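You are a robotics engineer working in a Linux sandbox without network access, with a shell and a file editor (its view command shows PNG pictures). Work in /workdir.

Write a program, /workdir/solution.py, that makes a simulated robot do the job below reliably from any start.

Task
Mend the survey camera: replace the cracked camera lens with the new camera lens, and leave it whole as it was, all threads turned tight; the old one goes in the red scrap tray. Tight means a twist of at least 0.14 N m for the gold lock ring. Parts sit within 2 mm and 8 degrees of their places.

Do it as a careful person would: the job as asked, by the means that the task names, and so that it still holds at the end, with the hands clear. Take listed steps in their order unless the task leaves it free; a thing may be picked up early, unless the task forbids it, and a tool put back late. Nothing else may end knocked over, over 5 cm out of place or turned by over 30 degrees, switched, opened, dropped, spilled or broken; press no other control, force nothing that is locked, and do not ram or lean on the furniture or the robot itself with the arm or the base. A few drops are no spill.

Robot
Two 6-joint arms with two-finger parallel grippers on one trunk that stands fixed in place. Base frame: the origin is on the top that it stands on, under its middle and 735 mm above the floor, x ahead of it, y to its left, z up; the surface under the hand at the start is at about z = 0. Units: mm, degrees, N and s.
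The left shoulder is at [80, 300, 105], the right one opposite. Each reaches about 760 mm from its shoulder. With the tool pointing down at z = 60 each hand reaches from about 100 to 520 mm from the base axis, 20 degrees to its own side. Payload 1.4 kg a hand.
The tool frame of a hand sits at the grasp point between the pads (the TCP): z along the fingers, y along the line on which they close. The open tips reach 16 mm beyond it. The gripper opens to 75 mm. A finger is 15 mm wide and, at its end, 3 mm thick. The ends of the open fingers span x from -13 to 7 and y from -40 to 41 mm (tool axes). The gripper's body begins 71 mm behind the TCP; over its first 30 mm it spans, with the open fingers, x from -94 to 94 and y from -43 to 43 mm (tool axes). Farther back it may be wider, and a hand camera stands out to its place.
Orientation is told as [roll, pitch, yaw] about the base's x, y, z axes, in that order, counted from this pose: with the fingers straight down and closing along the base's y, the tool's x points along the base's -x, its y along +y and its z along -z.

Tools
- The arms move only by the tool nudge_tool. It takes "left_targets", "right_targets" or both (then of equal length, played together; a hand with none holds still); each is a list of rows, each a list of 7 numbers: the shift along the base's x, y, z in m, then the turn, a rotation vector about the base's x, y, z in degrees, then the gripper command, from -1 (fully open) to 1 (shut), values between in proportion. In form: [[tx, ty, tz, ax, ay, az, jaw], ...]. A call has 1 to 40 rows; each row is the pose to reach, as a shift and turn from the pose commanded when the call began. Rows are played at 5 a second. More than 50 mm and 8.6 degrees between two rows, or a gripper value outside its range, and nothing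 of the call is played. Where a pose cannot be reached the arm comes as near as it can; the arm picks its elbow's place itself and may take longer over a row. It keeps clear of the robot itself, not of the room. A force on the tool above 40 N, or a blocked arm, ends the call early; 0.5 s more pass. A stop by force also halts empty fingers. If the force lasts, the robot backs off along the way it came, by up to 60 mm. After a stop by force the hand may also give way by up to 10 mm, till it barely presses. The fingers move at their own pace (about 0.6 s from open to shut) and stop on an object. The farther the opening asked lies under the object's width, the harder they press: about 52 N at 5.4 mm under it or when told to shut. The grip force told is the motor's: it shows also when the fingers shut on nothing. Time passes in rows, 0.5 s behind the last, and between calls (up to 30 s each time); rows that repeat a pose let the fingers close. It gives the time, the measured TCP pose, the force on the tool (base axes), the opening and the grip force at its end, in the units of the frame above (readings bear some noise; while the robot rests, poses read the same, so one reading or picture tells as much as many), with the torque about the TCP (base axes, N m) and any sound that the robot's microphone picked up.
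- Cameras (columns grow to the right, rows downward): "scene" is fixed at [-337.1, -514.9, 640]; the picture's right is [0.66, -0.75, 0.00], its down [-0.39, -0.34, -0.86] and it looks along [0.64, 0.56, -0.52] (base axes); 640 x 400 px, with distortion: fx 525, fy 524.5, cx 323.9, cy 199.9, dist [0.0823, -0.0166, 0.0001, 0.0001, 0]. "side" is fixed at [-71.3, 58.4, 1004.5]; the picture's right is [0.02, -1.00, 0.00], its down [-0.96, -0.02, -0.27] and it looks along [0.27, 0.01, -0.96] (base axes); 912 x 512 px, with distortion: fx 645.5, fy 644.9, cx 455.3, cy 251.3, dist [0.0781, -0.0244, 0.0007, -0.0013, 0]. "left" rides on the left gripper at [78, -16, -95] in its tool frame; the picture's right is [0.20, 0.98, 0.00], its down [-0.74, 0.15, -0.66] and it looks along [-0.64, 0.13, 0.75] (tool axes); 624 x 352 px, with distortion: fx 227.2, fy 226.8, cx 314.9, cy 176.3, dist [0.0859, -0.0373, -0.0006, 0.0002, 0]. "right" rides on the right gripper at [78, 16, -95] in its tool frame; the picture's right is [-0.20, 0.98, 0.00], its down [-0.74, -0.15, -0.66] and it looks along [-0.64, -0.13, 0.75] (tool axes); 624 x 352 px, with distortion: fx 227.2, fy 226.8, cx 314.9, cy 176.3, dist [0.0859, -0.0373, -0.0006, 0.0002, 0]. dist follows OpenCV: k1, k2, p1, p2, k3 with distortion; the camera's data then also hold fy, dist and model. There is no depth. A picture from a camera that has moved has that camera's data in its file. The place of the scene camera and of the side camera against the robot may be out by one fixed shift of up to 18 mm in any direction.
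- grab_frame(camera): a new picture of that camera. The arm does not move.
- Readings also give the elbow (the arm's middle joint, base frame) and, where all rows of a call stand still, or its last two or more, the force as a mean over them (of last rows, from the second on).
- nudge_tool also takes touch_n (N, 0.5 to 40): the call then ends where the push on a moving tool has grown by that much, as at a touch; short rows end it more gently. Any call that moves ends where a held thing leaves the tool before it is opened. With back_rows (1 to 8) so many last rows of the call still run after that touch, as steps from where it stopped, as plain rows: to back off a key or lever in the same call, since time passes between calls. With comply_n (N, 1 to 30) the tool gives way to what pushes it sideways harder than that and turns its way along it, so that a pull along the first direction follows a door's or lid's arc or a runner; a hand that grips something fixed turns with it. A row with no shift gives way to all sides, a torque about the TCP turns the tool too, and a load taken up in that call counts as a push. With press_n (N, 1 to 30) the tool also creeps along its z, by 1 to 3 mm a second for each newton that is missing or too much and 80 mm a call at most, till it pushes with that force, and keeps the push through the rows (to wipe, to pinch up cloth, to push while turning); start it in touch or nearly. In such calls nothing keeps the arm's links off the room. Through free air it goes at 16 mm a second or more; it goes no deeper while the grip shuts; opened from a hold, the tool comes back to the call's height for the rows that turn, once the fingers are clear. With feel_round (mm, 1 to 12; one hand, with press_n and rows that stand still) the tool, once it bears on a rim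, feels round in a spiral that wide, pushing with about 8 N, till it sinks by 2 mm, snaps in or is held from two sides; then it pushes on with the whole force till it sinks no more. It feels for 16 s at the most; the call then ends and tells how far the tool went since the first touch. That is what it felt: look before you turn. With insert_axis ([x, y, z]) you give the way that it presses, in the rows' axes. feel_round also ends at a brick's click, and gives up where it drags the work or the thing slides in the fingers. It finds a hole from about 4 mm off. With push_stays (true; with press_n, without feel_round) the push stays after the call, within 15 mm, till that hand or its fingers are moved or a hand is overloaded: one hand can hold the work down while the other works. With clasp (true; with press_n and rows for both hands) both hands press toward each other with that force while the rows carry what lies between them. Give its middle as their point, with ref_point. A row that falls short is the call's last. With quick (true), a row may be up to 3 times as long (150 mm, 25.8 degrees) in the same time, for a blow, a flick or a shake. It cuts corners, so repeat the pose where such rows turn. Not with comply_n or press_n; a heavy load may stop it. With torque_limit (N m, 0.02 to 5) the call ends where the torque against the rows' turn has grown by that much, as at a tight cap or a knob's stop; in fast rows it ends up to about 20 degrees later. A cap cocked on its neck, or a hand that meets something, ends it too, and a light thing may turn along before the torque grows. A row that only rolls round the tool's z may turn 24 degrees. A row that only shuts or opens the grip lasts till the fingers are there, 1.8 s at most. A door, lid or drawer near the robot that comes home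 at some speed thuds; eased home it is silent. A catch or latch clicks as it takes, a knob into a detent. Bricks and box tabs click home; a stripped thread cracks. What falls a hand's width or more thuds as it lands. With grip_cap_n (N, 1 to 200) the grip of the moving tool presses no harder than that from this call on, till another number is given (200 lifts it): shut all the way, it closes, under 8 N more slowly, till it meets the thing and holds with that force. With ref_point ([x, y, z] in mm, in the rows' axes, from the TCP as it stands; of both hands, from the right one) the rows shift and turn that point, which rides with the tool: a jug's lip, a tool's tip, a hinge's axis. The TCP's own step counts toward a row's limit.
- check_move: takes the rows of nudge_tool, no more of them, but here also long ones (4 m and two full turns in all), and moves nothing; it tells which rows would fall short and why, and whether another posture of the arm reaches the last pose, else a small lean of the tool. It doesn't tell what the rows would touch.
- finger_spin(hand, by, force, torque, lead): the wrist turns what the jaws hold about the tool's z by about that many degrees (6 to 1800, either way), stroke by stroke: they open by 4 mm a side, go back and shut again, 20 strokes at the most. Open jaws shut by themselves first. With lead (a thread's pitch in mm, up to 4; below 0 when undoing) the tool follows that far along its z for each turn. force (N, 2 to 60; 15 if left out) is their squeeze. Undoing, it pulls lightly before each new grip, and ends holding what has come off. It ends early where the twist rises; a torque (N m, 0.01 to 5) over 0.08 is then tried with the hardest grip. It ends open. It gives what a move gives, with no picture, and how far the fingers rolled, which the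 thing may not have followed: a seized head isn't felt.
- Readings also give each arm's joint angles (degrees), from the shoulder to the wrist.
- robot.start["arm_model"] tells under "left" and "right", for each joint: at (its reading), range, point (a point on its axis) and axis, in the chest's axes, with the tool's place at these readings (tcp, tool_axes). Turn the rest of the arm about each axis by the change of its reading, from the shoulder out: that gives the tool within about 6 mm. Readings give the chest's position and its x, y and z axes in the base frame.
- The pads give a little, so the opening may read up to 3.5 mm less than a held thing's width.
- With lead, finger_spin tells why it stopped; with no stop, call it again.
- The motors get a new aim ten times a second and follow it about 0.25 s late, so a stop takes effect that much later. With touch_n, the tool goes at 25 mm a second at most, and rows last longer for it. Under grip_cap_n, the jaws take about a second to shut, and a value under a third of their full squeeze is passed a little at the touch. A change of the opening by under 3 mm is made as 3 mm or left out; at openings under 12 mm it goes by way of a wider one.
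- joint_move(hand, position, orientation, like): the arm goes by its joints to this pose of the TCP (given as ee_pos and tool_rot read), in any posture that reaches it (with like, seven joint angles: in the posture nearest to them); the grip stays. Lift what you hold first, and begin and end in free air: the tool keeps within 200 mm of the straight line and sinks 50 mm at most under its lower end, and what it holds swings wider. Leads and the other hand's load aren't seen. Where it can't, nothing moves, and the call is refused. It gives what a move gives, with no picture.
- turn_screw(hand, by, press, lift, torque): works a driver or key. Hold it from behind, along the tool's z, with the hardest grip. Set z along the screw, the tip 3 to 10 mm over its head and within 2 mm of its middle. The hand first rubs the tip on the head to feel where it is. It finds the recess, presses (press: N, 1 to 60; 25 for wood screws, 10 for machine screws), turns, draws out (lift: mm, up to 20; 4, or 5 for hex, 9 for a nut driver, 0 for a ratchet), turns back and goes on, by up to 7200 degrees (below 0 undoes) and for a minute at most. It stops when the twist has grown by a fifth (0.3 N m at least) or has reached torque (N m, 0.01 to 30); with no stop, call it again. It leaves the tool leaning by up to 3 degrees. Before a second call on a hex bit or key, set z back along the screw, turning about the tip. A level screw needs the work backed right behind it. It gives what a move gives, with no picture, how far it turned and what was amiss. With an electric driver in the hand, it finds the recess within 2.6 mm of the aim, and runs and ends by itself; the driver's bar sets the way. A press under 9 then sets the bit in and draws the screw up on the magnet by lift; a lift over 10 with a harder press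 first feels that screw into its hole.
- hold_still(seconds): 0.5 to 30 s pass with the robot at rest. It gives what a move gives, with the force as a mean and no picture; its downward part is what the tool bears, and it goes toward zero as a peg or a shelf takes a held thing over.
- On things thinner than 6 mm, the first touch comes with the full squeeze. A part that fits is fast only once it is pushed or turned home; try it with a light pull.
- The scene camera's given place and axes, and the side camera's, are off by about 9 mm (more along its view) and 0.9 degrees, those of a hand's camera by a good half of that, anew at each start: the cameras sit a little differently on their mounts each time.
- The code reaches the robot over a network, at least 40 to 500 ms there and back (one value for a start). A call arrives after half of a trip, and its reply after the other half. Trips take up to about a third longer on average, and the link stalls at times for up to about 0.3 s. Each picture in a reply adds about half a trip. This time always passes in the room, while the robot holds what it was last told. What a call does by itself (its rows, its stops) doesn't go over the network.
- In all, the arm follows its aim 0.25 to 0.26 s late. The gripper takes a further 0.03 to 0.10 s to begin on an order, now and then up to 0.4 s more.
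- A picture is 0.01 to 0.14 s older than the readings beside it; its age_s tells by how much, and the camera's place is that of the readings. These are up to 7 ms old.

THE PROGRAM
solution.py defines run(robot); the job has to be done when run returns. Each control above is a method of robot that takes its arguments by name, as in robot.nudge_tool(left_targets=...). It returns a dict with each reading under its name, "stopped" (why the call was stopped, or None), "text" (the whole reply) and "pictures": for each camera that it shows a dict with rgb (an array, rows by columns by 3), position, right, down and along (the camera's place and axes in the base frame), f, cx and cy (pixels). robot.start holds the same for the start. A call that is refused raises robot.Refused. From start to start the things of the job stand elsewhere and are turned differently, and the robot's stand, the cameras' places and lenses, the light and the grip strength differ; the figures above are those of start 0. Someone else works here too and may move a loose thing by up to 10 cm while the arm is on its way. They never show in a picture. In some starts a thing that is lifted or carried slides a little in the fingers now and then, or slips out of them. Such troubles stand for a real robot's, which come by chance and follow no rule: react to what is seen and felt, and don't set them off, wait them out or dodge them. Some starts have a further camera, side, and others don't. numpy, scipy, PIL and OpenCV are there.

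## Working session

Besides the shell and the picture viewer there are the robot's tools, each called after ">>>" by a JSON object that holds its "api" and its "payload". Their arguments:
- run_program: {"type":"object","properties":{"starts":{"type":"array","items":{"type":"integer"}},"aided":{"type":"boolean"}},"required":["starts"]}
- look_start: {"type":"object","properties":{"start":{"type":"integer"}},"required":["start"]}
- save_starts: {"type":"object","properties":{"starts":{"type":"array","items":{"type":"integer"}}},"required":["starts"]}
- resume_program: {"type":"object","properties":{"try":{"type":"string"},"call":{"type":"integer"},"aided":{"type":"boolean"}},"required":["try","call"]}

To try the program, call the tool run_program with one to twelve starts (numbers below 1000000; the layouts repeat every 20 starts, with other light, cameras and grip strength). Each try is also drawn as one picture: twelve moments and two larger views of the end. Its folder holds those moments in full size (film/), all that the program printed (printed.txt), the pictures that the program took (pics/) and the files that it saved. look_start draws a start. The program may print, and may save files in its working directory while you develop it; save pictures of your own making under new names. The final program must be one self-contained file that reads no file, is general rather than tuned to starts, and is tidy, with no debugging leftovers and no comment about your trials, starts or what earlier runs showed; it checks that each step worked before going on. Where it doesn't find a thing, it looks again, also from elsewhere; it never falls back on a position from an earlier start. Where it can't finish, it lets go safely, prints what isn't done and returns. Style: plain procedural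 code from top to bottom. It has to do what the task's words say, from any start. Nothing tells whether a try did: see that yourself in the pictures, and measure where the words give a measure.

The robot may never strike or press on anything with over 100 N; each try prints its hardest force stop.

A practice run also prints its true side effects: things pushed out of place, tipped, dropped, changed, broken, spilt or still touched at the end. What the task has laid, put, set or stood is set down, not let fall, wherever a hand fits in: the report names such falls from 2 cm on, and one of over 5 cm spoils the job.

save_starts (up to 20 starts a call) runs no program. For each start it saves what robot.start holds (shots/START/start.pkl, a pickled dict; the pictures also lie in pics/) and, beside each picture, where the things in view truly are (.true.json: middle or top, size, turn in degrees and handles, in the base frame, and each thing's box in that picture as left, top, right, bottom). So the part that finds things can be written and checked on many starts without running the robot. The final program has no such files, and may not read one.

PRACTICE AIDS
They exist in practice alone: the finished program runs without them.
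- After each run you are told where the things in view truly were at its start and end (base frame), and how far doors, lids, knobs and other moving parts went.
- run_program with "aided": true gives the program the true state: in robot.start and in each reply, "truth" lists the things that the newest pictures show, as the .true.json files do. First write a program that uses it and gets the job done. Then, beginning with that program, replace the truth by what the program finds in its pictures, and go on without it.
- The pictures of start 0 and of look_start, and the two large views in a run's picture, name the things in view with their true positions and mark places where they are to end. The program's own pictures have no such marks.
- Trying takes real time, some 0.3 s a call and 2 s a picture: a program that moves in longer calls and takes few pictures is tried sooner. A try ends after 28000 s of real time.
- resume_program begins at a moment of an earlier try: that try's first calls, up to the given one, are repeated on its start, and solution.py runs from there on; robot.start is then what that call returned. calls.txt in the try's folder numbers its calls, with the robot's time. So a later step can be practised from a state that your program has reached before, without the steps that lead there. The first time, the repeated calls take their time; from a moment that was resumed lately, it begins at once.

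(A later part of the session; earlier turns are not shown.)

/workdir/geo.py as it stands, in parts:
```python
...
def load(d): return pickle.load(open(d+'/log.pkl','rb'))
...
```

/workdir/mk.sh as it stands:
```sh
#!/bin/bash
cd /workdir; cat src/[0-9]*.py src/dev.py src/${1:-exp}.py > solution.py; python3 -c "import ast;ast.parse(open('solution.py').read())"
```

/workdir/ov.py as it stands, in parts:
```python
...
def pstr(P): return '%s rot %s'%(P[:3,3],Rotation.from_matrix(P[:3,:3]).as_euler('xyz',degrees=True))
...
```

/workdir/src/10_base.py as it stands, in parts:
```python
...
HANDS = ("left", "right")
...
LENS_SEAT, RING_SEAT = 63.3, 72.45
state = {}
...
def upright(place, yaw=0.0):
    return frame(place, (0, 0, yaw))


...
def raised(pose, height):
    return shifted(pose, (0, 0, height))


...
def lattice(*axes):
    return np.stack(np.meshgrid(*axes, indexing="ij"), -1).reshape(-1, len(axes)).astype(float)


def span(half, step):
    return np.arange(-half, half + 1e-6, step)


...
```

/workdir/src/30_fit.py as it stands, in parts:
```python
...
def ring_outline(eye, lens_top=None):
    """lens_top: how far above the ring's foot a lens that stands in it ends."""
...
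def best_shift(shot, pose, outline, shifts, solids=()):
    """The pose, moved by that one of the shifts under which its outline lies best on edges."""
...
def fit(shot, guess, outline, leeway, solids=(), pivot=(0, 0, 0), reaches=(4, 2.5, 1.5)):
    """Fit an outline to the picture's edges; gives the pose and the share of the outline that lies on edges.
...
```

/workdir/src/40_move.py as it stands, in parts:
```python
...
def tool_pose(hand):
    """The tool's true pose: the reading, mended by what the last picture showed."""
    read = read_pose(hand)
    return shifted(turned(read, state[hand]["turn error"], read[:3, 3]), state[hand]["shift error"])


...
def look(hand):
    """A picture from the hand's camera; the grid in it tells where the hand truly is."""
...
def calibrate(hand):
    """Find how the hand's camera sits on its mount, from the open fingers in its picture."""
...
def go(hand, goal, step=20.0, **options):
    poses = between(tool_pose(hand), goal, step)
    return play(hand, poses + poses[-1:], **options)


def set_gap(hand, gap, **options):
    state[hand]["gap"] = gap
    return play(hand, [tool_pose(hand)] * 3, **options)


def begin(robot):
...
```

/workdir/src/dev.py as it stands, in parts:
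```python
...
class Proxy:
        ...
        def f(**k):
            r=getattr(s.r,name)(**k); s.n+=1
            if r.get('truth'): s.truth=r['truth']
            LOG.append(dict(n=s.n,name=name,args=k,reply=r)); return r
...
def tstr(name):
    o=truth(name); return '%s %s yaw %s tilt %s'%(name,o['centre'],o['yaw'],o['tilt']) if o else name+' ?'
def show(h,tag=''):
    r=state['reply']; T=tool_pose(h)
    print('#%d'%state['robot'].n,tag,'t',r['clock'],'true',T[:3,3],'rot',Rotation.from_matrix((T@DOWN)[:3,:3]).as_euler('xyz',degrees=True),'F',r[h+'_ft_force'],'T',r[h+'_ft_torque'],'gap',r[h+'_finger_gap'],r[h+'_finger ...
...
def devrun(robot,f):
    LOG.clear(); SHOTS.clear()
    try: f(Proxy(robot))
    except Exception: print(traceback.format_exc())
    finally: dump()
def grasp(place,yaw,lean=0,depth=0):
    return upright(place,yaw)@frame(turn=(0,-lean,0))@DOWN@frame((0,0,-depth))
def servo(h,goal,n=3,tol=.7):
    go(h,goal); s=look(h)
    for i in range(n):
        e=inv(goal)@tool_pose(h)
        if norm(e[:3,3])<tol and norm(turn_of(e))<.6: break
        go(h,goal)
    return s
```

```bash
cd /workdir && cat src/30_fit.py src/40_move.py src/dev.py src/exp.py ov.py kin.py
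```

```text
# ---------------------------------------------------------------- outlines of the things
# An outline is a list of (colour mix, points, tangents, solids that may hide them), in the thing's own frame.
# Seen from outside, the mix is higher to the left of each tangent.

def facing(edge, eye, sign):
    """The part of a level, counter-clockwise edge on the eye's side (sign 1) or on the far side (sign -1)."""
    points, tangents = edge
    keep = sign * np.sum((eye - points)[:, :2] * tangents[:, 1::-1] * [1, -1], axis=1) > 0
    return points[keep], tangents[keep]


def flanks(radius, low, high, eye, count):
    """The two straight edges of an upright cylinder's silhouette."""
    bearing = np.arctan2(eye[1], eye[0])
    half = np.arccos(radius / max(np.hypot(eye[0], eye[1]), radius + 1e-3))
    ends = [(radius * np.cos(bearing + s * half), radius * np.sin(bearing + s * half)) for s in (1, -1)]
    return joined([line((*ends[0], low), (*ends[0], high), count), line((*ends[1], high), (*ends[1], low), count)])


def finger_outline(gap):
    edges = []
    for side in (1, -1):
        corners = [(7.3, 20.26, -42), (7.05, 7.52, -10.8), (6.82, 2.87, 16.37), (6.82, 0, 16.37),
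                   (-6.33, 0, 15.92), (-50.43, 2.27, -35)]
        corners = [(x, side * (y + gap / 2), z) for x, y, z in corners]
        for a, b, count, inset in zip(corners, corners[1:], (12, 12, 3, 5, 16), (0.1, 0.12, 0.3, 0.2, 0.06)):
            edges.append(line(a, b, count, inset) if side > 0 else line(b, a, count, inset))
    return [("-light", *joined(edges), [])]


def hand_solids(gap):
    """The fingers and the gripper's body, in the tool's frame."""
    tip = [(7, 0, 16.5), (7, 3, 16.5), (-6.5, 0, 16), (-6.5, 3, 16), (7, 0, -11), (7, 7.7, -11), (-30, 0, -11)]
    root = [(7, 0, -11), (7, 7.7, -11), (-30, 0, -11), (8, 0, -72), (8, 33, -72), (-80, 0, -72), (8, 24, -48)]
    fingers = [(np.array(part) + [0, gap / 2, 0]) * [1, side, 1] for part in (tip, root) for side in (1, -1)]
    return fingers + [lattice((-90, 10), (-60, 60), (-68, -85))]


def lens_outline(eye):
    barrel = drum(LENS_RADIUS, FLANGE_Z, LENS_TOP)
    return [("blue", *facing(circle(GLASS_RADIUS, GLASS_Z, 60), eye, -1), []),
            ("-light", *facing(circle(LENS_RADIUS, LENS_TOP, 60), eye, -1), []),
            ("-light", *flanks(LENS_RADIUS, FLANGE_Z + 2, LENS_TOP, eye, 8), []),
            ("-light", *facing(circle(LENS_RADIUS, FLANGE_Z, 48), eye, 1), []),
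            ("grey", *circle(FLANGE_RADIUS, FLANGE_Z, 60), [barrel])]


def ring_outline(eye, lens_top=None):
    """lens_top: how far above the ring's foot a lens that stands in it ends."""
    barrel = [] if lens_top is None else [drum(LENS_RADIUS, RING_TOP, max(lens_top, RING_TOP))]
    return [("gold", *facing(circle(RING_RADIUS - 0.2, RING_TOP, 80), eye, -1), barrel),
            ("-gold", *facing(circle(BORE_RADIUS, RING_TOP, 60), eye, 1), []),
            ("gold", *facing(circle(RING_RADIUS, 0, 80), eye, 1), []),
            ("gold", *flanks(RING_RADIUS + 0.2, 0, RING_TOP, eye, 5), [])]


def vise_outline(eye):
    body = lattice((-33, 33), (-39, 39), (12, 58))
    tower = drum(RING_RADIUS + 1, 58, LENS_SEAT + LENS_TOP)
    jaws = [lattice((-30, 30), (y - 9, y + 9), (12, 44)) for y in (-49, 49)]
    screw = lattice((-16, 16), (-120, -58), (12, 44))
    return [("grey", *facing(rectangle(59.67, 99.67, 11.75, 5), eye, -1), [body, tower, screw] + jaws),
            ("grey", *facing(rectangle(59.9, 99.9, 0.3, 5), eye, 1), [screw]),
            ("light", *rectangle(29.3, 8.28, 44.2, 4, 0.15, 48.93), [body, tower]),
            ("light", *rectangle(29.3, 8.28, 44.2, 4, 0.15, -48.93), [body, tower])]


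# ---------------------------------------------------------------- fitting outlines to a picture

def visible_edges(shot, pose, outline, solids=()):
    """Per colour mix: the unhidden points of an outline at this pose, their pixels and outward normals."""
    parts = []
    height, width = shot["hidden"].shape
    for mix, points, tangents, own in outline(apply(inv(pose), shot["pose"][:3, 3])):
        if len(points) == 0:
            continue
        pixels = project(shot, apply(pose, points))
        way = project(shot, apply(pose, points + 0.1 * tangents)) - pixels
        normals = way[:, ::-1] * [-1, 1] / (norm(way, axis=1, keepdims=True) + 1e-9)
        mask = covered(shot, [apply(pose, solid) for solid in own] + list(solids))
        keep = (sample(mask, pixels, 1) == 0) & np.all((pixels > 4) & (pixels < [width - 5, height - 5]), axis=1)
        if keep.any():
            parts.append((mix, points[keep], pixels[keep], normals[keep]))
    return parts


def nearest_edges(image, pixels, normals, reach):
    """Along each normal, how far off the best falling edge lies, and its strength."""
    steps = span(reach + 1, 0.5)
    across = steps[None, :, None] * normals[:, None]
    profile = sum(sample(image, (pixels + k * normals[:, ::-1] * [-1, 1])[:, None] + across, np.nan) for k in (-1, 0, 1))
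    fall = np.nan_to_num(profile[:, :-2] - profile[:, 2:]) / 3
    peak = (fall[:, 1:-1] >= fall[:, 2:]) & (fall[:, 1:-1] >= fall[:, :-2])
    score = np.where(peak, fall[:, 1:-1], 0) * np.exp(-0.5 * (steps[2:-2] / reach) ** 2)
    best, index = score.argmax(axis=1) + 1, np.arange(len(pixels))
    before, top, after = (fall[index, best + k] for k in (-1, 0, 1))
    fine = 0.25 * np.clip((before - after) / np.minimum(before - 2 * top + after, -1e-6), -1, 1)
    return steps[best + 1] + fine, np.where(score.max(axis=1) > 0, top, 0)


def best_shift(shot, pose, outline, shifts, solids=()):
    """The pose, moved by that one of the shifts under which its outline lies best on edges."""
    score = np.zeros(len(shifts))
    for mix, points, _, normals in visible_edges(shot, pose, outline, solids):
        image = cv2.GaussianBlur(channel(shot, mix), (0, 0), 1.0)
        pixels = project(shot, apply(pose, points)[None] + shifts[:, None])
        score += np.clip(sample(image, pixels - 1.5 * normals) - sample(image, pixels + 1.5 * normals), -20, 20).sum(axis=1)
    return shifted(pose, shifts[score.argmax()])


def fit(shot, guess, outline, leeway, solids=(), pivot=(0, 0, 0), reaches=(4, 2.5, 1.5)):
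    """Fit an outline to the picture's edges; gives the pose and the share of the outline that lies on edges.

    leeway: how far the guess may be out, along and about the thing's own axes at the pivot (0 holds it).
    """
    leeway, pivot = np.array(leeway, float), np.array(pivot, float)
    free = leeway > 0
    x, share = np.zeros(free.sum()), 0.0

    def placed(x):
        change = np.zeros(6)
        change[free] = x
        return guess @ frame(pivot + change[:3], change[3:]) @ frame(-pivot)

    for reach in reaches:
        parts = visible_edges(shot, placed(x), outline, solids)
        if sum(len(part[1]) for part in parts) < 15:
            return placed(x), 0.0
        points, pixels, normals = (np.vstack([part[k] for part in parts]) for k in (1, 2, 3))
        offset, strength = np.hstack([nearest_edges(channel(shot, part[0]), part[2], part[3], reach) for part in parts])
        hits, weight = pixels + normals * offset[:, None], np.clip((strength - 2) / 5, 0, 1)

        def misses(x):
            return np.sum((project(shot, apply(placed(x), points)) - hits) * normals, axis=1)

        def cost(x):
            miss = misses(x) / (0.25 * reach)
            return np.r_[weight * np.sign(miss) * np.sqrt(np.log1p(miss ** 2)), x / leeway[free]]

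        x = least_squares(cost, x, max_nfev=25).x
        share = np.mean((np.abs(misses(x)) < 0.8) & (weight > 0.3))
    return placed(x), share


# ---------------------------------------------------------------- the hands

def note(reply):
    state["reply"] = reply
    return reply


def read_pose(hand):
    """The tool's pose as the motors tell it."""
    pose = frame(state["reply"][hand + "_ee_pos"])
    pose[:3, :3] = Rotation.from_euler("xyz", state["reply"][hand + "_tool_rot"], degrees=True).as_matrix()
    return pose @ DOWN


def tool_pose(hand):
    """The tool's true pose: the reading, mended by what the last picture showed."""
    read = read_pose(hand)
    return shifted(turned(read, state[hand]["turn error"], read[:3, 3]), state[hand]["shift error"])


def gap_of(hand):
    return state["reply"][hand + "_finger_gap"]


def look(hand):
    """A picture from the hand's camera; the grid in it tells where the hand truly is."""
    arm = state[hand]
    tool = tool_pose(hand)
    shot = make_shot(state["robot"].grab_frame(camera=hand)["pictures"][hand], tool @ arm["mount"])
    if arm["calibrated"]:
        shot["hidden"] = covered(shot, [apply(tool, solid) for solid in hand_solids(gap_of(hand))])
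    pose = pose_from_grid(shot)
    shot["sure"] = pose is not None
    if shot["sure"]:
        shot["pose"] = pose
        tool, read = pose @ inv(arm["mount"]), read_pose(hand)
        arm["shift error"], arm["turn error"] = tool[:3, 3] - read[:3, 3], turn_of(tool @ inv(read))
    return shot


def calibrate(hand):
    """Find how the hand's camera sits on its mount, from the open fingers in its picture."""
    arm = state[hand]
    shot = make_shot(state["robot"].grab_frame(camera=hand)["pictures"][hand], np.eye(4))
    fingers = finger_outline(gap_of(hand))
    tool = best_shift(shot, inv(arm["mount"]), lambda eye: fingers, lattice(span(12, 1), span(12, 1), span(26, 2)))
    tool, share = fit(shot, tool, lambda eye: fingers, (5, 5, 5, 0.4, 0.4, 0.4), pivot=arm["mount"][:3, 3])
    if share > 0.7:
        arm["mount"], arm["calibrated"] = inv(tool), True
    return arm["calibrated"]


def play(hand, poses, **options):
    """Send the tool through these true poses, one row each."""
    now = tool_pose(hand)
    jaw = 1 - 2 * state[hand]["gap"] / FULL_GAP
    rows = [[*map(float, (pose[:3, 3] - now[:3, 3]) / 1000), *map(float, turn_of(pose @ inv(now))), jaw] for pose in poses]
    return note(state["robot"].nudge_tool(**{hand + "_targets": rows}, **options))


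def between(start, end, step=20.0, turn_step=7.0):
    """Poses along the straight way, the start left out."""
    shift, turn = end[:3, 3] - start[:3, 3], turn_of(end @ inv(start))
    count = int(np.ceil(max(norm(shift) / step, norm(turn) / turn_step, 1)))
    return [shifted(turned(start, turn * k / count, start[:3, 3]), shift * k / count) for k in range(1, count + 1)]


def go(hand, goal, step=20.0, **options):
    poses = between(tool_pose(hand), goal, step)
    return play(hand, poses + poses[-1:], **options)


def set_gap(hand, gap, **options):
    state[hand]["gap"] = gap
    return play(hand, [tool_pose(hand)] * 3, **options)


def begin(robot):
    state.clear()
    state["robot"] = robot
    note(robot.start)
    for hand in HANDS:
        mount = inv(read_pose(hand)) @ given_pose(robot.start["pictures"][hand])
        state[hand] = {"mount": mount, "calibrated": False, "gap": FULL_GAP,
                       "shift error": np.zeros(3), "turn error": np.zeros(3)}


# ---- dev
import pickle, time, traceback
np.set_printoptions(suppress=True,precision=2,linewidth=220)
LOG=[]
class Proxy:
    def __init__(s,r): s.r=r; s.start=r.start; s.Refused=r.Refused; s.n=0; s.truth=r.start.get('truth')
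    def __getattr__(s,name):
        def f(**k):
            r=getattr(s.r,name)(**k); s.n+=1
            if r.get('truth'): s.truth=r['truth']
            LOG.append(dict(n=s.n,name=name,args=k,reply=r)); return r
        return f
_look=look
SHOTS=[]
def look(hand,tag=''):
    s=_look(hand)
    SHOTS.append(dict(tag=tag or state.get('tag',''),n=state['robot'].n,hand=hand,rgb=s['rgb'].astype(np.uint8),**{k:s[k] for k in('pose','focal','centre','dist','sure')},hidden=np.packbits(s['hidden']),grid=s.get('grid'),mount=state[hand]['mount'],gap=gap_of(hand),read=read_pose(hand),q=state['reply'][hand+'_joint angles'],truth=state['robot'].truth,fits=[]))
    return s
def truth(name):
    for o in state['robot'].truth or []:
        if o['name'].startswith(name): return o
def tstr(name):
    o=truth(name); return '%s %s yaw %s tilt %s'%(name,o['centre'],o['yaw'],o['tilt']) if o else name+' ?'
def show(h,tag=''):
    r=state['reply']; T=tool_pose(h)
    print('#%d'%state['robot'].n,tag,'t',r['clock'],'true',T[:3,3],'rot',Rotation.from_matrix((T@DOWN)[:3,:3]).as_euler('xyz',degrees=True),'F',r[h+'_ft_force'],'T',r[h+'_ft_torque'],'gap',r[h+'_finger_gap'],r[h+'_finger_force'],'stop',r['stopped'],{k:v for k,v in r.items() if 'sound' in k or 'heard' in k} or '')
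def pstr(P): return '%s rot %s'%(P[:3,3],Rotation.from_matrix(P[:3,:3]).as_euler('xyz',degrees=True))
def dump():
    pickle.dump(SHOTS,open('shots.pkl','wb'))
    pickle.dump([{**e,'reply':{k:v for k,v in e['reply'].items() if k!='pictures'}} for e in LOG],open('calls.pkl','wb'))
def devrun(robot,f):
    LOG.clear(); SHOTS.clear()
    try: f(Proxy(robot))
    except Exception: print(traceback.format_exc())
    finally: dump()
def grasp(place,yaw,lean=0,depth=0):
    return upright(place,yaw)@frame(turn=(0,-lean,0))@DOWN@frame((0,0,-depth))
def servo(h,goal,n=3,tol=.7):
    go(h,goal); s=look(h)
    for i in range(n):
        e=inv(goal)@tool_pose(h)
        if norm(e[:3,3])<tol and norm(turn_of(e))<.6: break
        go(h,goal)
    return s
def exp(robot):
    begin(robot); h='left'
    go(h,grasp((260,300,150),0)); print(calibrate(h),pstr(state[h]['mount'])); look(h); print(state['grid origin'])
    c=np.array([230,100,0.])
    go(h,grasp(c+[0,0,145],-50)); s=look(h); show(h)
    V=best_shift(s,upright(c),vise_outline,lattice(span(15,1),span(15,1),[0]))
    V,sh=fit(s,V,vise_outline,(5,5,0,0,0,3)); print('vise',pstr(V),sh); c=V[:3,3]
    def ring(s,z):
        ol=lambda e:ring_outline(e,102-z)
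        P=best_shift(s,upright(c+[0,0,z]),ol,lattice([0],[0],span(6,.5)))
        P,sh=fit(s,P,ol,(3,3,3,5,5,0)); print('   ring',pstr(P),round(sh,2),tstr('gold'),s.get('grid')); return P
    ring(s,RING_SEAT)
    G=lambda yaw,z=0:grasp(c+[0,0,RING_SEAT+7+z],yaw,0,9.5)
    servo(h,raised(G(-90),25)); s=servo(h,G(-90)); show(h); ring(s,RING_SEAT)
    z=0
    for k in range(8):
        set_gap(h,0,grip_cap_n=30); show(h,'shut')
        for a in (-80,-50,-10) if k==0 else (-10,):
            go(h,G(a,z+.3)); show(h,'turn'); print(state['reply']['text'] if k==0 and a==-80 else '',end='')
        s=look(h); show(h,'seen'); P=ring(s,RING_SEAT+z)
        set_gap(h,62); s=look(h); P=ring(s,RING_SEAT+z); z=P[2,3]-RING_SEAT
        servo(h,G(-90,z)); show(h,'back')
def run(robot): devrun(robot,exp)
import sys,pickle,glob
src=''.join(open(f).read() for f in sorted(glob.glob('/workdir/src/[0-9]*.py')))
exec(src)
from mont import mont
np.set_printoptions(suppress=True,precision=2,linewidth=220)
def pstr(P): return '%s rot %s'%(P[:3,3],Rotation.from_matrix(P[:3,:3]).as_euler('xyz',degrees=True))
def rdir(n): return glob.glob('/workdir/runs/%03d_*'%n)[0] if isinstance(n,int) else n
def shots(n):
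    S=pickle.load(open(rdir(n)+'/shots.pkl','rb'))
    for s in S:
        s['u8']=s['rgb']; s['rgb']=s['rgb'].astype(np.float32); s['hidden']=np.unpackbits(s['hidden'])[:s['rgb'].shape[0]*s['rgb'].shape[1]].reshape(s['rgb'].shape[:2])
    return S
def draw(s,items=(),crop=(190,30,430,230),k=3,gamma=.8):
    x0,y0,x1,y1=crop
    im=cv2.resize((255*(s['rgb'][y0:y1,x0:x1,::-1]/255)**gamma).astype(np.uint8),None,fx=k,fy=k,interpolation=cv2.INTER_CUBIC)
    for it in items:
        for mix,P,px,N in visible_edges(s,*it):
            for u in px: cv2.circle(im,tuple(np.round((u-[x0,y0]+.5)*k-.5).astype(int)),1,(0,0,255) if mix[0]!='-' else (0,255,0),-1)
    return im
import numpy as np
from scipy.spatial.transform import Rotation as Rot
from scipy.optimize import least_squares
DOWN=np.diag([-1.,1.,-1.])
def rv(v): return Rot.from_rotvec(np.radians(v)).as_matrix()
def fk(m,q):
    R=np.eye(3); t=np.zeros(3)
    for a,p,d in zip(m['axis'],m['point'],np.array(q)-m['at']):
        a=np.array(a,float); n=np.linalg.norm(a)
        if n<.5: continue
        Ri=rv(a/n*d); p=np.array(p)
        t=t+R@(p-Ri@p); R=R@Ri
    return R@np.array(m['tcp'])+t+[0,0,105], R@np.array(m['tool_axes']).T
def ik(m,p,R,q0=None):
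    idx=[0,1,3,4,5,6]
    q=np.array(m['at'] if q0 is None else q0,float)
    def f(x):
        q[idx]=x; a,B=fk(m,q)
        return np.r_[a-p,Rot.from_matrix(B@R.T).as_rotvec()*300]
    r=least_squares(f,q[idx].copy(),method='lm'); q[idx]=r.x
    return q,np.linalg.norm(r.fun)
if __name__=='__main__':
    import pickle
    d=pickle.load(open('shots/0/start.pkl','rb')); m=d['arm_model']['left']
    print(fk(m,m['at']))
    for xy in [(230,100),(230,0),(280,-50),(330,-50),(380,0),(380,100),(544,215)]:
        az=np.degrees(np.arctan2(xy[1]-300,xy[0]-60))
        print(xy,'az',round(az),'r',round(np.hypot(xy[0]-60,xy[1]-300)))
        for z in (88,125):
            out=[]
            for rel in (-110,-90,-60,-30,0,30,60,90,110):
                q,e=ik(m,np.array([*xy,z]),rv([0,0,az+rel])@DOWN)
                out.append(f'{q[4]:.0f}' if e<1 else 'x')
            print('   z',z,out)
```

```bash
cd /workdir && tail -20 runs/005_start0/printed.txt && tail -5 runs/005_start0/calls.txt && cat > src/exp.py <<'E'
def exp(robot):
    begin(robot); h='left'
    state[h]['gap']=62
    set_gap(h,75)
    print(calibrate(h),pstr(state[h]['mount'])); s=look(h); print(state['grid origin']); show(h)
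    c=np.array([230,100,0.])
    V=best_shift(s,upright(c),vise_outline,lattice(span(15,1),span(15,1),[0]))
    V,sh=fit(s,V,vise_outline,(5,5,0,0,0,3)); print('vise',pstr(V),sh); c=V[:3,3]
    def ring(s,z):
        ol=lambda e:ring_outline(e,102-z)
        P=best_shift(s,upright(c+[0,0,z]),ol,lattice([0],[0],span(6,.5)))
        P,sh=fit(s,P,ol,(3,3,3,5,5,0)); print('   ring',pstr(P),round(sh,2),tstr('gold'),s.get('grid')); return P
    z=ring(s,RING_SEAT+2)[2,3]-RING_SEAT
    G=lambda yaw,z=0:grasp(c+[0,0,RING_SEAT+8+z],yaw,0,9.5)
    set_gap(h,62); servo(h,G(-90,z))
    for k in range(10):
        set_gap(h,0,grip_cap_n=20); show(h,'shut')
        go(h,G(-10,z+.3)); show(h,'turn')
        s=look(h); P=ring(s,RING_SEAT+z); z0=P[2,3]
        T=tool_pose(h)
        go(h,raised(T,4)); s=look(h); show(h,'pulled'); P=ring(s,RING_SEAT+z+1)
        if P[2,3]>z0+1.5: print('OFF',k); break
        go(h,T)
        set_gap(h,62); s=look(h); P=ring(s,RING_SEAT+z); z=P[2,3]-RING_SEAT
        servo(h,G(-90,z)); show(h,'back')
def run(robot): devrun(robot,exp)
E
./mk.sh
```

```text
   ring [231.63 102.1   72.3 ] rot [-0.02 -1.06  0.  ] 0.97 gold [230.0, 100.0, 80.0] yaw -54.0 tilt 0 (np.float32(0.9144741), np.int64(2695), np.float64(0.17971671611543819), np.float64(0.0442982872482946))
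#63 back t 78.0 true [230.51 102.07  88.24] rot [ -0.11  -0.32 -90.34] F [1.5, -2.0, 0.5] T [0.02, 0.01, -0.02] gap 62.1 0.0 stop None 
#64 shut t 79.8 true [232.11 101.67  87.54] rot [  0.28  -0.51 -90.45] F [-1.2, 1.4, -0.1] T [0.01, -0.08, 0.03] gap 48.9 29.9 stop None 
#65 turn t 83.0 true [231.11 100.77  90.04] rot [  0.89  -4.02 -11.6 ] F [4.0, -0.2, 2.0] T [-0.49, 0.2, -0.03] gap 48.6 30.1 stop None 
#66 seen t 83.0 true [229.73 102.28  87.74] rot [  0.98  -3.5  -11.76] F [4.0, -0.2, 2.0] T [-0.49, 0.2, -0.03] gap 48.6 30.1 stop None 
   ring [231.68 102.06  72.35] rot [-0.1 -0.8  0. ] 0.98 gold [230.0, 100.0, 81.0] yaw 24.0 tilt 0 (np.float32(0.9319346), np.int64(2730), np.float64(0.1654868288067544), np.float64(0.04155794882050493))
   ring [231.67 102.12  72.49] rot [-0.34 -1.07  0.  ] 0.95 gold [230.0, 100.0, 81.0] yaw 25.0 tilt 0 (np.float32(0.93417585), np.int64(2741), np.float64(0.17703899846752463), np.float64(0.0460363668918454))
#73 back t 90.9 true [231.09 100.34  89.53] rot [  0.04  -0.32 -90.39] F [1.7, -2.4, 0.8] T [0.01, 0.0, -0.02] gap 61.6 0.1 stop None 
#74 shut t 92.7 true [232.29 101.44  89.23] rot [  0.34  -0.32 -90.39] F [0.2, 0.8, 0.4] T [0.03, 0.01, 0.02] gap 49.1 30.5 stop None 
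#75 turn t 95.9 true [231.99 100.94  90.83] rot [  1.19  -4.21 -11.34] F [3.2, 0.3, 4.9] T [-0.34, 0.06, -0.09] gap 49.1 30.3 stop None 
#76 seen t 95.9 true [230.61 102.02  88.73] rot [  1.32  -3.65 -11.62] F [3.2, 0.3, 4.9] T [-0.34, 0.06, -0.09] gap 49.1 30.3 stop None 
   ring [231.71 102.06  72.54] rot [-0.07 -0.81  0.  ] 0.97 gold [230.0, 100.0, 81.0] yaw 105.0 tilt 0 (np.float32(0.9351811), np.int64(2667), np.float64(0.17653130818474652), np.float64(0.041867292378048065))
   ring [231.6  102.23  72.78] rot [-0.29 -1.13  0.  ] 0.92 gold [230.0, 100.0, 81.0] yaw 105.0 tilt 0 (np.float32(0.9108679), np.int64(2622), np.float64(0.1907791523174934), np.float64(0.04793480056084082))
#83 back t 103.8 true [230.29 102.39  88.83] rot [ -0.06  -0.48 -90.31] F [-0.2, 0.4, -1.5] T [-0.02, 0.05, 0.01] gap 62.1 0.1 stop None 
#84 shut t 105.5 true [231.99 100.09  90.03] rot [  0.33  -0.77 -90.42] F [2.0, -3.2, 2.2] T [0.09, 0.21, 0.01] gap 48.9 30.4 stop None 
#85 turn t 108.7 true [233.19 101.09  91.33] rot [  0.84  -4.08 -11.56] F [3.1, -0.9, 6.8] T [-0.2, 0.09, -0.08] gap 48.9 28.9 stop None 
#86 seen t 108.7 true [231.92 101.81  89.02] rot [  0.84  -3.75 -11.73] F [3.1, -0.9, 6.8] T [-0.2, 0.09, -0.08] gap 48.9 28.9 stop None 
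   ring [231.73 102.05  72.62] rot [-0.2  -0.87  0.  ] 0.97 gold [230.0, 100.0, 81.0] yaw -178.0 tilt 0 (np.float32(0.939915), np.int64(2689), np.float64(0.17764376651990063), np.float64(0.0440627178883119))
   ring [231.52 101.93  73.18] rot [-0.28 -0.9   0.  ] 0.94 gold [230.0, 100.0, 81.0] yaw -178.0 tilt 0 (np.float32(0.9142022), np.int64(2655), np.float64(0.17163128854521023), np.float64(0.04206468233563984))
#93 back t 116.7 true [230.99 101.46  89.89] rot [  0.17  -0.18 -90.3 ] F [2.2, -3.7, 0.5] T [0.04, -0.02, -0.04] gap 61.9 0.1 stop None 
89 113.6 s nudge_tool
90 113.7 s grab_frame
91 114.7 s nudge_tool
92 115.7 s nudge_tool
93 116.7 s nudge_tool
```

>>> {"api": "resume_program", "payload": {"try": "005_start0", "call": 93, "aided": true}}

```text
start 0: the program ran to its end; ended at 117 s after 0 calls; force stops 0; side effects: none; picture: runs/006_start0/film.png
truly, at the start (base frame, mm): new camera lens middle [150.0, 25.0, 20.0], turned 8.0 degrees; gold lock ring middle [230.0, 100.0, 79.0], turned -90.0 degrees; cracked camera lens middle [230.0, 100.0, 83.0], turned -90.0 degrees; optic scrap top [200.0, -135.0, 4.0], turned -94.0 degrees; black cell carrier middle [470.0, -420.0, 49.0], turned -100.0 degrees; leaflet middle [512.0, 142.0, 133.0], turned -90.0 degrees; red motor arm middle [570.0, -220.0, 25.0], turned 170.0 degrees; red scrap tray middle [200.0, -135.0, 15.0], turned -94.0 degrees
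truly, at the end (base frame, mm): new camera lens middle [150.0, 25.0, 20.0], turned 8.0 degrees; gold lock ring middle [230.0, 100.0, 81.0], turned -178.0 degrees; cracked camera lens middle [230.0, 100.0, 83.0], turned -90.0 degrees; optic scrap top [200.0, -135.0, 4.0], turned -94.0 degrees; black cell carrier middle [470.0, -420.0, 49.0], turned -100.0 degrees; red motor arm middle [570.0, -220.0, 25.0], turned 170.0 degrees; red scrap tray middle [200.0, -135.0, 15.0], turned -94.0 degrees; leaflet middle [512.0, 142.0, 133.0], turned -90.0 degrees
Traceback (most recent call last):
  File "solution.py", line 527, in devrun
    try: f(Proxy(robot))
         ~^^^^^^^^^^^^^^
  File "solution.py", line 540, in exp
    begin(robot); h='left'
    ~~~~~^^^^^^^
  File "solution.py", line 490, in begin
    mount = inv(read_pose(hand)) @ given_pose(robot.start["pictures"][hand])
                                              ~~~~~~~~~~~~~~~~~~~~~~~^^^^^^
KeyError: 'left'
```

```bash
cd /workdir && python3 - <<'E'
import re
s=open('src/dev.py').read()
s=s.replace("""    try: f(Proxy(robot))
""","""    try:
        p=Proxy(robot)
        if 'left' not in p.start.get('pictures',{}):
            p.start=dict(p.start); print('resumed; keys',[k for k in p.start if not k.startswith(('left','right'))]); p.start['pictures']={h:p.grab_frame(camera=h)['pictures'][h] for h in HANDS}
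        f(p)
""")
open('src/dev.py','w').write(s)
E
./mk.sh; python3 - <<'E'
import pickle,numpy as np
for i in (0,1,2,21):
    d=pickle.load(open(f'/workdir/shots/{i}/start.pkl','rb')); print(d['arm_model']['left'], d['chest position'])
E
```

```text
{'at': [0.23, 24.6, 0.0, 74.95, 80.07, 89.54, 0.74], 'range': [[-148.0, 173.0], [-88.0, 118.0], [0.0, 0.0], [2.0, 175.0], [-88.0, 88.0], [2.0, 178.0], [-118.0, 118.0]], 'point': [[60.0, 300.0, -40.9], [80.0, 299.9, 0.0], [80.0, 299.9, 0.0], [189.9, 299.5, 240.1], [441.5, 298.5, 258.6], [481.4, 298.3, 184.8], [442.2, 298.2, 149.3]], 'axis': [[0.0, 0.0, -1.0], [0.004, 1.0, 0.0], [0.0, 0.0, 0.0], [0.004, 1.0, 0.0], [0.004, 1.0, 0.0], [1.0, -0.004, 0.0066], [-0.0065, 0.0081, 0.9999]], 'slides': [False, False, False, False, False, False, False], 'tcp': [399.0, 296.7, 18.0], 'tool_axes': [[-0.9999, -0.0089, -0.0065], [-0.0088, 0.9999, -0.0082], [0.0065, -0.0081, -0.9999]]} [-0.1, -0.0, 105.0]
{'at': [12.16, 24.76, 0.0, 71.03, 83.85, 89.44, 11.57], 'range': [[-148.0, 173.0], [-88.0, 118.0], [0.0, 0.0], [2.0, 175.0], [-88.0, 88.0], [2.0, 178.0], [-118.0, 118.0]], 'point': [[60.0, 300.0, -40.9], [79.5, 295.8, 0.0], [79.5, 295.8, 0.0], [187.6, 272.5, 239.8], [431.8, 219.9, 274.7], [470.9, 211.5, 201.0], [432.4, 219.4, 165.4]], 'axis': [[0.0, 0.0, -1.0], [0.2106, 0.9776, 0.0], [0.0, 0.0, 0.0], [0.2106, 0.9776, 0.0], [0.2106, 0.9776, 0.0], [0.9776, -0.2106, 0.0062], [-0.004, 0.0109, 0.9999]], 'slides': [False, False, False, False, False, False, False], 'tcp': [389.0, 218.4, 34.3], 'tool_axes': [[-0.9999, 0.0103, -0.0041], [0.0103, 0.9999, -0.0109], [0.004, -0.0109, -0.9999]]} [-0.0, 0.1, 105.2]
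{'at': [0.22, 24.58, 0.0, 74.62, 80.22, 89.46, 0.7], 'range': [[-148.0, 173.0], [-88.0, 118.0], [0.0, 0.0], [2.0, 175.0], [-88.0, 88.0], [2.0, 178.0], [-118.0, 118.0]], 'point': [[60.0, 300.0, -40.9], [80.0, 299.9, 0.0], [80.0, 299.9, 0.0], [189.8, 299.5, 240.1], [441.3, 298.5, 260.2], [481.5, 298.4, 186.6], [442.4, 298.2, 150.9]], 'axis': [[0.0, 0.0, -1.0], [0.0038, 1.0, 0.0], [0.0, 0.0, 0.0], [0.0038, 1.0, 0.0], [0.0038, 1.0, 0.0], [0.9999, -0.0038, 0.0102], [-0.0101, 0.0095, 0.9999]], 'slides': [False, False, False, False, False, False, False], 'tcp': [399.7, 296.6, 19.4], 'tool_axes': [[-0.9999, -0.0084, -0.01], [-0.0083, 0.9999, -0.0096], [0.0101, -0.0095, -0.9999]]} [-0.0, -0.0, 104.9]
{'at': [12.16, 24.74, 0.0, 71.06, 83.84, 89.44, 11.57], 'range': [[-148.0, 173.0], [-88.0, 118.0], [0.0, 0.0], [2.0, 175.0], [-88.0, 88.0], [2.0, 178.0], [-118.0, 118.0]], 'point': [[60.0, 300.0, -40.9], [79.5, 295.8, 0.0], [79.5, 295.8, 0.0], [187.6, 272.5, 239.8], [431.8, 219.9, 274.7], [470.9, 211.5, 201.0], [432.4, 219.4, 165.4]], 'axis': [[0.0, 0.0, -1.0], [0.2106, 0.9776, 0.0], [0.0, 0.0, 0.0], [0.2106, 0.9776, 0.0], [0.2106, 0.9776, 0.0], [0.9776, -0.2106, 0.0063], [-0.0041, 0.0109, 0.9999]], 'slides': [False, False, False, False, False, False, False], 'tcp': [388.9, 218.4, 34.3], 'tool_axes': [[-0.9999, 0.0102, -0.0042], [0.0103, 0.9999, -0.0109], [0.0041, -0.0109, -0.9999]]} [-0.1, -0.0, 105.0]
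```

>>> {"api": "resume_program", "payload": {"try": "005_start0", "call": 93, "aided": true}}

```text
start 0: the program ran to its end; ended at 270 s after 135 calls; force stops 0; side effects: none; picture: runs/007_start0/film.png
truly, at the start (base frame, mm): new camera lens middle [150.0, 25.0, 20.0], turned 8.0 degrees; gold lock ring middle [230.0, 100.0, 79.0], turned -90.0 degrees; cracked camera lens middle [230.0, 100.0, 83.0], turned -90.0 degrees; optic scrap top [200.0, -135.0, 4.0], turned -94.0 degrees; black cell carrier middle [470.0, -420.0, 49.0], turned -100.0 degrees; leaflet middle [512.0, 142.0, 133.0], turned -90.0 degrees; red motor arm middle [570.0, -220.0, 25.0], turned 170.0 degrees; red scrap tray middle [200.0, -135.0, 15.0], turned -94.0 degrees
truly, at the end (base frame, mm): new camera lens middle [150.0, 25.0, 20.0], turned 8.0 degrees; gold lock ring middle [230.0, 100.0, 82.0], turned -106.0 degrees; cracked camera lens middle [230.0, 100.0, 83.0], turned -90.0 degrees; optic scrap top [200.0, -135.0, 4.0], turned -94.0 degrees; black cell carrier middle [470.0, -420.0, 49.0], turned -100.0 degrees; red motor arm middle [570.0, -220.0, 25.0], turned 170.0 degrees; red scrap tray middle [200.0, -135.0, 15.0], turned -94.0 degrees; leaflet middle [512.0, 142.0, 133.0], turned -90.0 degrees
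 239.7 true [231.27  90.46  91.97] rot [  0.19  -0.17 -90.47] F [1.6, -2.9, 1.0] T [0.03, -0.03, 0.06] gap 61.9 0.1 stop None 
#110 shut t 241.5 true [233.17  90.26  92.37] rot [  0.29  -0.47 -90.48] F [-0.7, 0.1, -0.6] T [0.0, 0.01, 0.03] gap 49.1 20.5 stop None 
#111 turn t 244.7 true [232.27  89.96  92.87] rot [  1.15  -4.4  -11.65] F [2.3, -0.9, 7.6] T [-0.09, 0.05, -0.09] gap 49.1 19.6 stop None 
   ring [232.35  90.95  74.11] rot [ 0.07 -1.3  -0.  ] 1.0 gold [230.0, 100.0, 82.0] yaw 174.0 tilt 1 (np.float32(0.90801716), np.int64(2630), np.float64(0.17974637477293023), np.float64(0.04510316501850187))
#114 pulled t 245.8 true [230.68  90.91  92.21] rot [  1.19  -3.69 -10.93] F [-0.5, 2.5, -2.0] T [-0.02, 0.03, -0.03] gap 49.1 20.4 stop None 
   ring [232.56  90.9   75.09] rot [ 0.05 -1.31 -0.  ] 1.0 gold [230.0, 100.0, 83.0] yaw 175.0 tilt 1 (np.float32(0.8973975), np.int64(2620), np.float64(0.17632129576482364), np.float64(0.046151643992049914))
   ring [232.29  90.83  74.23] rot [-0.31 -0.81  0.  ] 0.93 gold [230.0, 100.0, 82.0] yaw 175.0 tilt 0 (np.float32(0.9105859), np.int64(2709), np.float64(0.18702175956270742), np.float64(0.04720036213646353))
#122 back t 254.6 true [232.5   90.52  91.76] rot [  0.04  -0.18 -90.23] F [2.0, -2.7, -0.2] T [0.03, 0.01, 0.03] gap 62.1 0.1 stop None 
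#123 shut t 256.6 true [233.2   90.32  92.36] rot [  0.44  -0.38 -90.24] F [-0.2, 0.7, 1.1] T [0.0, 0.01, 0.01] gap 49.4 16.1 stop None 
#124 turn t 259.8 true [232.5   90.22  93.06] rot [  1.05  -4.08 -11.29] F [2.6, -0.6, 8.4] T [-0.18, -0.01, -0.07] gap 49.4 15.7 stop None 
   ring [232.34  91.21  74.47] rot [ 0.46 -2.32 -0.01] 0.98 gold [230.0, 100.0, 83.0] yaw -107.0 tilt 1 (np.float32(0.9334082), np.int64(2691), np.float64(0.18719363624475968), np.float64(0.04206963433307188))
#127 pulled t 260.9 true [231.23  90.98  91.59] rot [  1.18  -3.33 -10.76] F [0.4, 1.2, -3.3] T [-0.04, -0.01, -0.03] gap 49.1 20.2 stop None 
   ring [232.58  91.26  74.8 ] rot [ 0.87 -2.4  -0.02] 0.98 gold [230.0, 100.0, 83.0] yaw -106.0 tilt 1 (np.float32(0.925648), np.int64(2674), np.float64(0.16807581260175516), np.float64(0.043644485734513086))
   ring [232.35  91.18  74.32] rot [-0.25 -1.    0.  ] 0.95 gold [230.0, 100.0, 82.0] yaw -106.0 tilt 0 (np.float32(0.9251629), np.int64(2608), np.float64(0.1677863363138938), np.float64(0.04254418431388466))
#135 back t 269.7 true [232.43  90.49  90.95] rot [  0.04  -0.29 -90.4 ] F [1.8, -2.9, 0.6] T [0.04, 0.0, -0.02] gap 62.1 0.2 stop None
```

```bash
cd /workdir && cut -c1-200 runs/007_start0/printed.txt | sed 's/(np.float32.*//'
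```

```text
resumed; keys ['stopped', 'text', 'clock', 'chest position', 'chest axes', 'truth', 'pictures', 'arm_model']
True [  82.3   -12.96 -103.13] rot [-41.25   0.17  78.42]
[-3.73 -8.88]
#5  t 118.0 true [230.29  90.3   89.25] rot [ -0.14   0.07 -90.32] F [-1.2, 1.7, -1.9] T [0.01, -0.01, 0.01] gap 74.9 0.1 stop None 
vise [231.61  90.93   0.  ] rot [ 0.    0.   -0.16] 0.9154929577464789
   ring [231.92  89.59  73.24] rot [-2.84  0.01 -0.  ] 0.8 gold [230.0, 100.0, 81.0] yaw -178.0 tilt 0 
#11 shut t 124.9 true [231.92  91.27  90.59] rot [ -0.04  -0.13 -89.87] F [-0.1, -2.0, 0.4] T [0.03, -0.02, 0.02] gap 49.4 17.8 stop None 
#12 turn t 128.1 true [231.52  90.37  92.29] rot [  1.94  -3.05 -11.29] F [2.3, -1.4, 0.2] T [-0.41, 0.06, -0.07] gap 49.4 17.7 stop None 
   ring [232.8   91.16  72.88] rot [-0.22 -1.39  0.  ] 0.99 gold [230.0, 100.0, 81.0] yaw -99.0 tilt 0 
#15 pulled t 129.2 true [231.19  91.06  90.69] rot [  1.85  -2.6  -10.58] F [-3.2, 2.5, -12.1] T [-0.18, 0.06, -0.06] gap 49.4 18.0 stop None 
   ring [232.73  91.13  73.02] rot [-0.43 -1.13  0.  ] 0.96 gold [230.0, 100.0, 81.0] yaw -98.0 tilt 0 
   ring [232.59  91.23  73.16] rot [-0.22 -1.54  0.  ] 0.95 gold [230.0, 100.0, 81.0] yaw -98.0 tilt 0 
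#22 back t 137.1 true [231.37  91.29  90.29] rot [ -0.    -0.42 -90.27] F [1.8, -2.8, 0.8] T [0.06, -0.01, 0.03] gap 62.4 0.0 stop None 
#23 shut t 138.9 true [232.17  90.79  89.99] rot [  0.38  -0.42 -90.57] F [-0.4, 2.1, 0.3] T [0.0, 0.05, -0.01] gap 49.1 20.5 stop None 
#24 turn t 142.1 true [231.47  90.39  92.19] rot [  1.1   -4.01 -11.62] F [1.8, -0.2, 2.8] T [-0.31, 0.07, -0.06] gap 48.9 19.6 stop None 
   ring [232.64  90.96  73.16] rot [-0.18 -0.7   0.  ] 0.97 gold [230.0, 100.0, 81.0] yaw -21.0 tilt 0 
#27 pulled t 143.2 true [230.    91.36  90.45] rot [  1.22  -3.32 -11.12] F [-2.3, 3.0, -8.0] T [-0.18, 0.02, -0.07] gap 48.9 19.6 stop None 
   ring [232.8   91.06  73.11] rot [-0.23 -1.    0.  ] 0.98 gold [230.0, 100.0, 81.0] yaw -20.0 tilt 0 
   ring [232.48  91.09  73.51] rot [-0.04 -0.97  0.  ] 0.93 gold [230.0, 100.0, 81.0] yaw -20.0 tilt 0 
#34 back t 151.1 true [231.25  90.58  90.59] rot [ -0.01  -0.25 -90.52] F [2.0, -1.8, 0.9] T [0.01, 0.0, 0.04] gap 61.9 0.0 stop None 
#35 shut t 153.0 true [232.85  90.28  90.39] rot [  0.29  -0.35 -90.42] F [-0.2, -0.9, 0.0] T [0.02, 0.02, -0.02] gap 49.4 18.1 stop None 
#36 turn t 156.2 true [232.15  89.58  92.09] rot [  1.48  -4.5  -11.9 ] F [2.2, -0.8, 2.6] T [-0.22, 0.1, -0.08] gap 49.4 17.9 stop None 
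   ring [232.66  90.84  73.48] rot [-0.24 -0.89  0.  ] 0.98 gold [230.0, 100.0, 82.0] yaw 59.0 tilt 0 
#39 pulled t 157.3 true [231.29  90.9   89.87] rot [  1.8   -3.77 -11.25] F [-3.2, 4.6, -10.9] T [-0.24, -0.01, -0.06] gap 49.4 18.2 stop None 
   ring [232.52  90.95  73.56] rot [-0.21 -0.81  0.  ] 0.96 gold [230.0, 100.0, 82.0] yaw 59.0 tilt 0 
   ring [232.59  91.13  73.63] rot [-0.3 -1.1  0. ] 0.95 gold [230.0, 100.0, 82.0] yaw 59.0 tilt 0 
#47 back t 166.3 true [230.66  90.41  90.19] rot [ -0.02  -0.36 -90.34] F [1.5, -0.7, 0.5] T [-0.03, 0.03, 0.01] gap 62.4 0.0 stop None 
#48 shut t 168.5 true [233.26  90.41  90.39] rot [  0.48  -0.56 -90.35] F [1.8, -2.4, -0.3] T [0.08, 0.09, 0.03] gap 48.9 20.4 stop None 
#49 turn t 171.7 true [232.86  89.51  91.99] rot [  1.16  -4.49 -11.62] F [3.0, -0.8, 2.8] T [-0.35, 0.16, -0.07] gap 48.9 19.9 stop None 
   ring [232.6   90.88  73.61] rot [-0.37 -0.72  0.  ] 0.98 gold [230.0, 100.0, 82.0] yaw 136.0 tilt 0 
#52 pulled t 172.8 true [231.66  90.99  89.58] rot [  1.18  -3.9  -11.01] F [-1.4, 1.6, -8.5] T [-0.1, 0.05, -0.07] gap 48.9 19.8 stop None 
   ring [232.64  91.04  73.89] rot [-0.08 -1.32  0.  ] 0.98 gold [230.0, 100.0, 82.0] yaw 137.0 tilt 0 
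   ring [232.53  91.06  73.81] rot [-0.46 -1.11  0.  ] 0.96 gold [230.0, 100.0, 82.0] yaw 138.0 tilt 0 
#59 back t 180.7 true [231.78  91.11  91.65] rot [ -0.1   -0.31 -90.14] F [0.3, -2.5, 0.2] T [0.05, -0.03, 0.02] gap 61.9 0.2 stop None 
#60 shut t 182.6 true [232.98  90.01  91.15] rot [  0.19  -0.4  -90.34] F [-0.5, 0.7, 0.9] T [0.04, -0.07, 0.02] gap 49.4 17.8 stop None 
#61 turn t 186.1 true [232.48  89.81  93.35] rot [  1.14  -4.59 -11.72] F [2.5, -1.8, 3.9] T [-0.25, 0.12, -0.05] gap 49.4 18.0 stop None 
   ring [232.66  90.95  73.85] rot [-0.3  -0.97  0.  ] 0.97 gold [230.0, 100.0, 82.0] yaw -143.0 tilt 0 
#64 pulled t 187.2 true [231.35  90.92  90.9 ] rot [  1.12  -3.94 -11.23] F [-1.4, 2.4, -7.5] T [-0.2, 0.03, -0.09] gap 49.4 18.2 stop None 
   ring [232.79  90.92  73.78] rot [-0.24 -1.24  0.  ] 0.99 gold [230.0, 100.0, 82.0] yaw -143.0 tilt 0 
   ring [232.65  90.98  74.1 ] rot [-0.4  -1.15  0.  ] 0.95 gold [230.0, 100.0, 82.0] yaw -143.0 tilt 0 
#72 back t 196.0 true [231.92  91.01  91.47] rot [ -0.03  -0.16 -90.49] F [-0.6, 0.7, -1.4] T [0.04, -0.05, 0.0] gap 62.4 0.0 stop None 
#73 shut t 198.0 true [233.12  90.41  91.87] rot [  0.08  -0.36 -90.39] F [-1.5, 0.4, -0.1] T [-0.05, -0.25, -0.02] gap 49.1 20.3 stop None 
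#74 turn t 201.1 true [232.02  90.21  93.27] rot [  1.35  -4.21 -11.26] F [2.8, -0.7, 7.0] T [-0.04, 0.05, -0.08] gap 48.9 19.6 stop None 
   ring [232.35  90.98  74.01] rot [-0.1  -1.24  0.  ] 0.98 gold [230.0, 100.0, 82.0] yaw -65.0 tilt 0 
#77 pulled t 202.4 true [230.46  90.88  92.02] rot [  1.4   -3.59 -10.62] F [-0.7, 1.5, -1.4] T [-0.06, 0.0, -0.05] gap 48.9 20.2 stop None 
   ring [232.37  90.82  74.48] rot [-0.12 -1.18  0.  ] 0.97 gold [230.0, 100.0, 83.0] yaw -65.0 tilt 0 
   ring [232.32  91.07  74.26] rot [-0.43 -1.08  0.  ] 0.96 gold [230.0, 100.0, 82.0] yaw -65.0 tilt 0 
#84 back t 210.1 true [231.57  90.86  92.19] rot [  0.11  -0.08 -90.35] F [-0.4, -1.7, 0.2] T [0.04, 0.03, 0.05] gap 61.9 0.0 stop None 
#85 shut t 212.1 true [232.77  89.86  91.99] rot [  0.3   -0.38 -90.45] F [-0.6, 0.9, 0.2] T [0.02, 0.02, 0.04] gap 49.4 18.2 stop None 
#86 turn t 215.2 true [233.07  90.06  93.09] rot [  1.44  -4.52 -11.53] F [1.9, -2.0, 7.1] T [-0.06, -0.02, -0.06] gap 49.4 17.4 stop None 
   ring [232.36  91.07  74.16] rot [ 0.67 -1.33 -0.01] 0.99 gold [230.0, 100.0, 82.0] yaw 14.0 tilt 1 
#89 pulled t 216.5 true [231.32  90.79  91.21] rot [  1.44  -3.99 -10.89] F [1.2, 0.1, -1.4] T [-0.03, 0.0, -0.07] gap 49.4 18.0 stop None 
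   ring [232.33  91.07  74.27] rot [ 0.7  -1.51 -0.01] 0.96 gold [230.0, 100.0, 82.0] yaw 14.0 tilt 1 
   ring [232.37  90.91  74.26] rot [-0.25 -0.73  0.  ] 0.94 gold [230.0, 100.0, 82.0] yaw 14.0 tilt 0 
#97 back t 225.6 true [231.6   91.    91.16] rot [  0.16  -0.34 -90.46] F [2.0, -3.2, 0.9] T [0.02, 0.05, -0.01] gap 62.4 0.0 stop None 
#98 shut t 227.5 true [233.5   90.5   91.76] rot [  0.47  -0.54 -90.16] F [2.7, -2.7, 2.4] T [0.06, -0.01, -0.04] gap 48.9 20.4 stop None 
#99 turn t 230.7 true [233.    90.4   93.76] rot [  1.29  -4.3  -11.22] F [3.6, -1.1, 6.2] T [-0.04, 0.02, -0.04] gap 48.9 19.7 stop None 
   ring [232.56  91.3   74.31] rot [ 1.25 -2.45 -0.03] 0.98 gold [230.0, 100.0, 83.0] yaw 93.0 tilt 2 
#102 pulled t 231.8 true [231.23  90.94  92.8 ] rot [  1.43  -3.68 -10.74] F [-0.4, 0.5, -2.2] T [-0.07, -0.01, -0.04] gap 48.9 20.3 stop None 
   ring [232.5   91.25  75.52] rot [ 1.28 -2.29 -0.03] 0.98 gold [230.0, 100.0, 84.0] yaw 93.0 tilt 2 
   ring [232.56  91.4   74.08] rot [-0.31 -1.19  0.  ] 0.94 gold [230.0, 100.0, 82.0] yaw 94.0 tilt 0 
#109 back t 239.7 true [231.27  90.46  91.97] rot [  0.19  -0.17 -90.47] F [1.6, -2.9, 1.0] T [0.03, -0.03, 0.06] gap 61.9 0.1 stop None 
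#110 shut t 241.5 true [233.17  90.26  92.37] rot [  0.29  -0.47 -90.48] F [-0.7, 0.1, -0.6] T [0.0, 0.01, 0.03] gap 49.1 20.5 stop None 
#111 turn t 244.7 true [232.27  89.96  92.87] rot [  1.15  -4.4  -11.65] F [2.3, -0.9, 7.6] T [-0.09, 0.05, -0.09] gap 49.1 19.6 stop None 
   ring [232.35  90.95  74.11] rot [ 0.07 -1.3  -0.  ] 1.0 gold [230.0, 100.0, 82.0] yaw 174.0 tilt 1 
#114 pulled t 245.8 true [230.68  90.91  92.21] rot [  1.19  -3.69 -10.93] F [-0.5, 2.5, -2.0] T [-0.02, 0.03, -0.03] gap 49.1 20.4 stop None 
   ring [232.56  90.9   75.09] rot [ 0.05 -1.31 -0.  ] 1.0 gold [230.0, 100.0, 83.0] yaw 175.0 tilt 1 
   ring [232.29  90.83  74.23] rot [-0.31 -0.81  0.  ] 0.93 gold [230.0, 100.0, 82.0] yaw 175.0 tilt 0 
#122 back t 254.6 true [232.5   90.52  91.76] rot [  0.04  -0.18 -90.23] F [2.0, -2.7, -0.2] T [0.03, 0.01, 0.03] gap 62.1 0.1 stop None 
#123 shut t 256.6 true [233.2   90.32  92.36] rot [  0.44  -0.38 -90.24] F [-0.2, 0.7, 1.1] T [0.0, 0.01, 0.01] gap 49.4 16.1 stop None 
#124 turn t 259.8 true [232.5   90.22  93.06] rot [  1.05  -4.08 -11.29] F [2.6, -0.6, 8.4] T [-0.18, -0.01, -0.07] gap 49.4 15.7 stop None 
   ring [232.34  91.21  74.47] rot [ 0.46 -2.32 -0.01] 0.98 gold [230.0, 100.0, 83.0] yaw -107.0 tilt 1 
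#127 pulled t 260.9 true [231.23  90.98  91.59] rot [  1.18  -3.33 -10.76] F [0.4, 1.2, -3.3] T [-0.04, -0.01, -0.03] gap 49.1 20.2 stop None 
   ring [232.58  91.26  74.8 ] rot [ 0.87 -2.4  -0.02] 0.98 gold [230.0, 100.0, 83.0] yaw -106.0 tilt 1 
   ring [232.35  91.18  74.32] rot [-0.25 -1.    0.  ] 0.95 gold [230.0, 100.0, 82.0] yaw -106.0 tilt 0 
#135 back t 269.7 true [232.43  90.49  90.95] rot [  0.04  -0.29 -90.4 ] F [1.8, -2.9, 0.6] T [0.04, 0.0, -0.02] gap 62.1 0.2 stop None 
```

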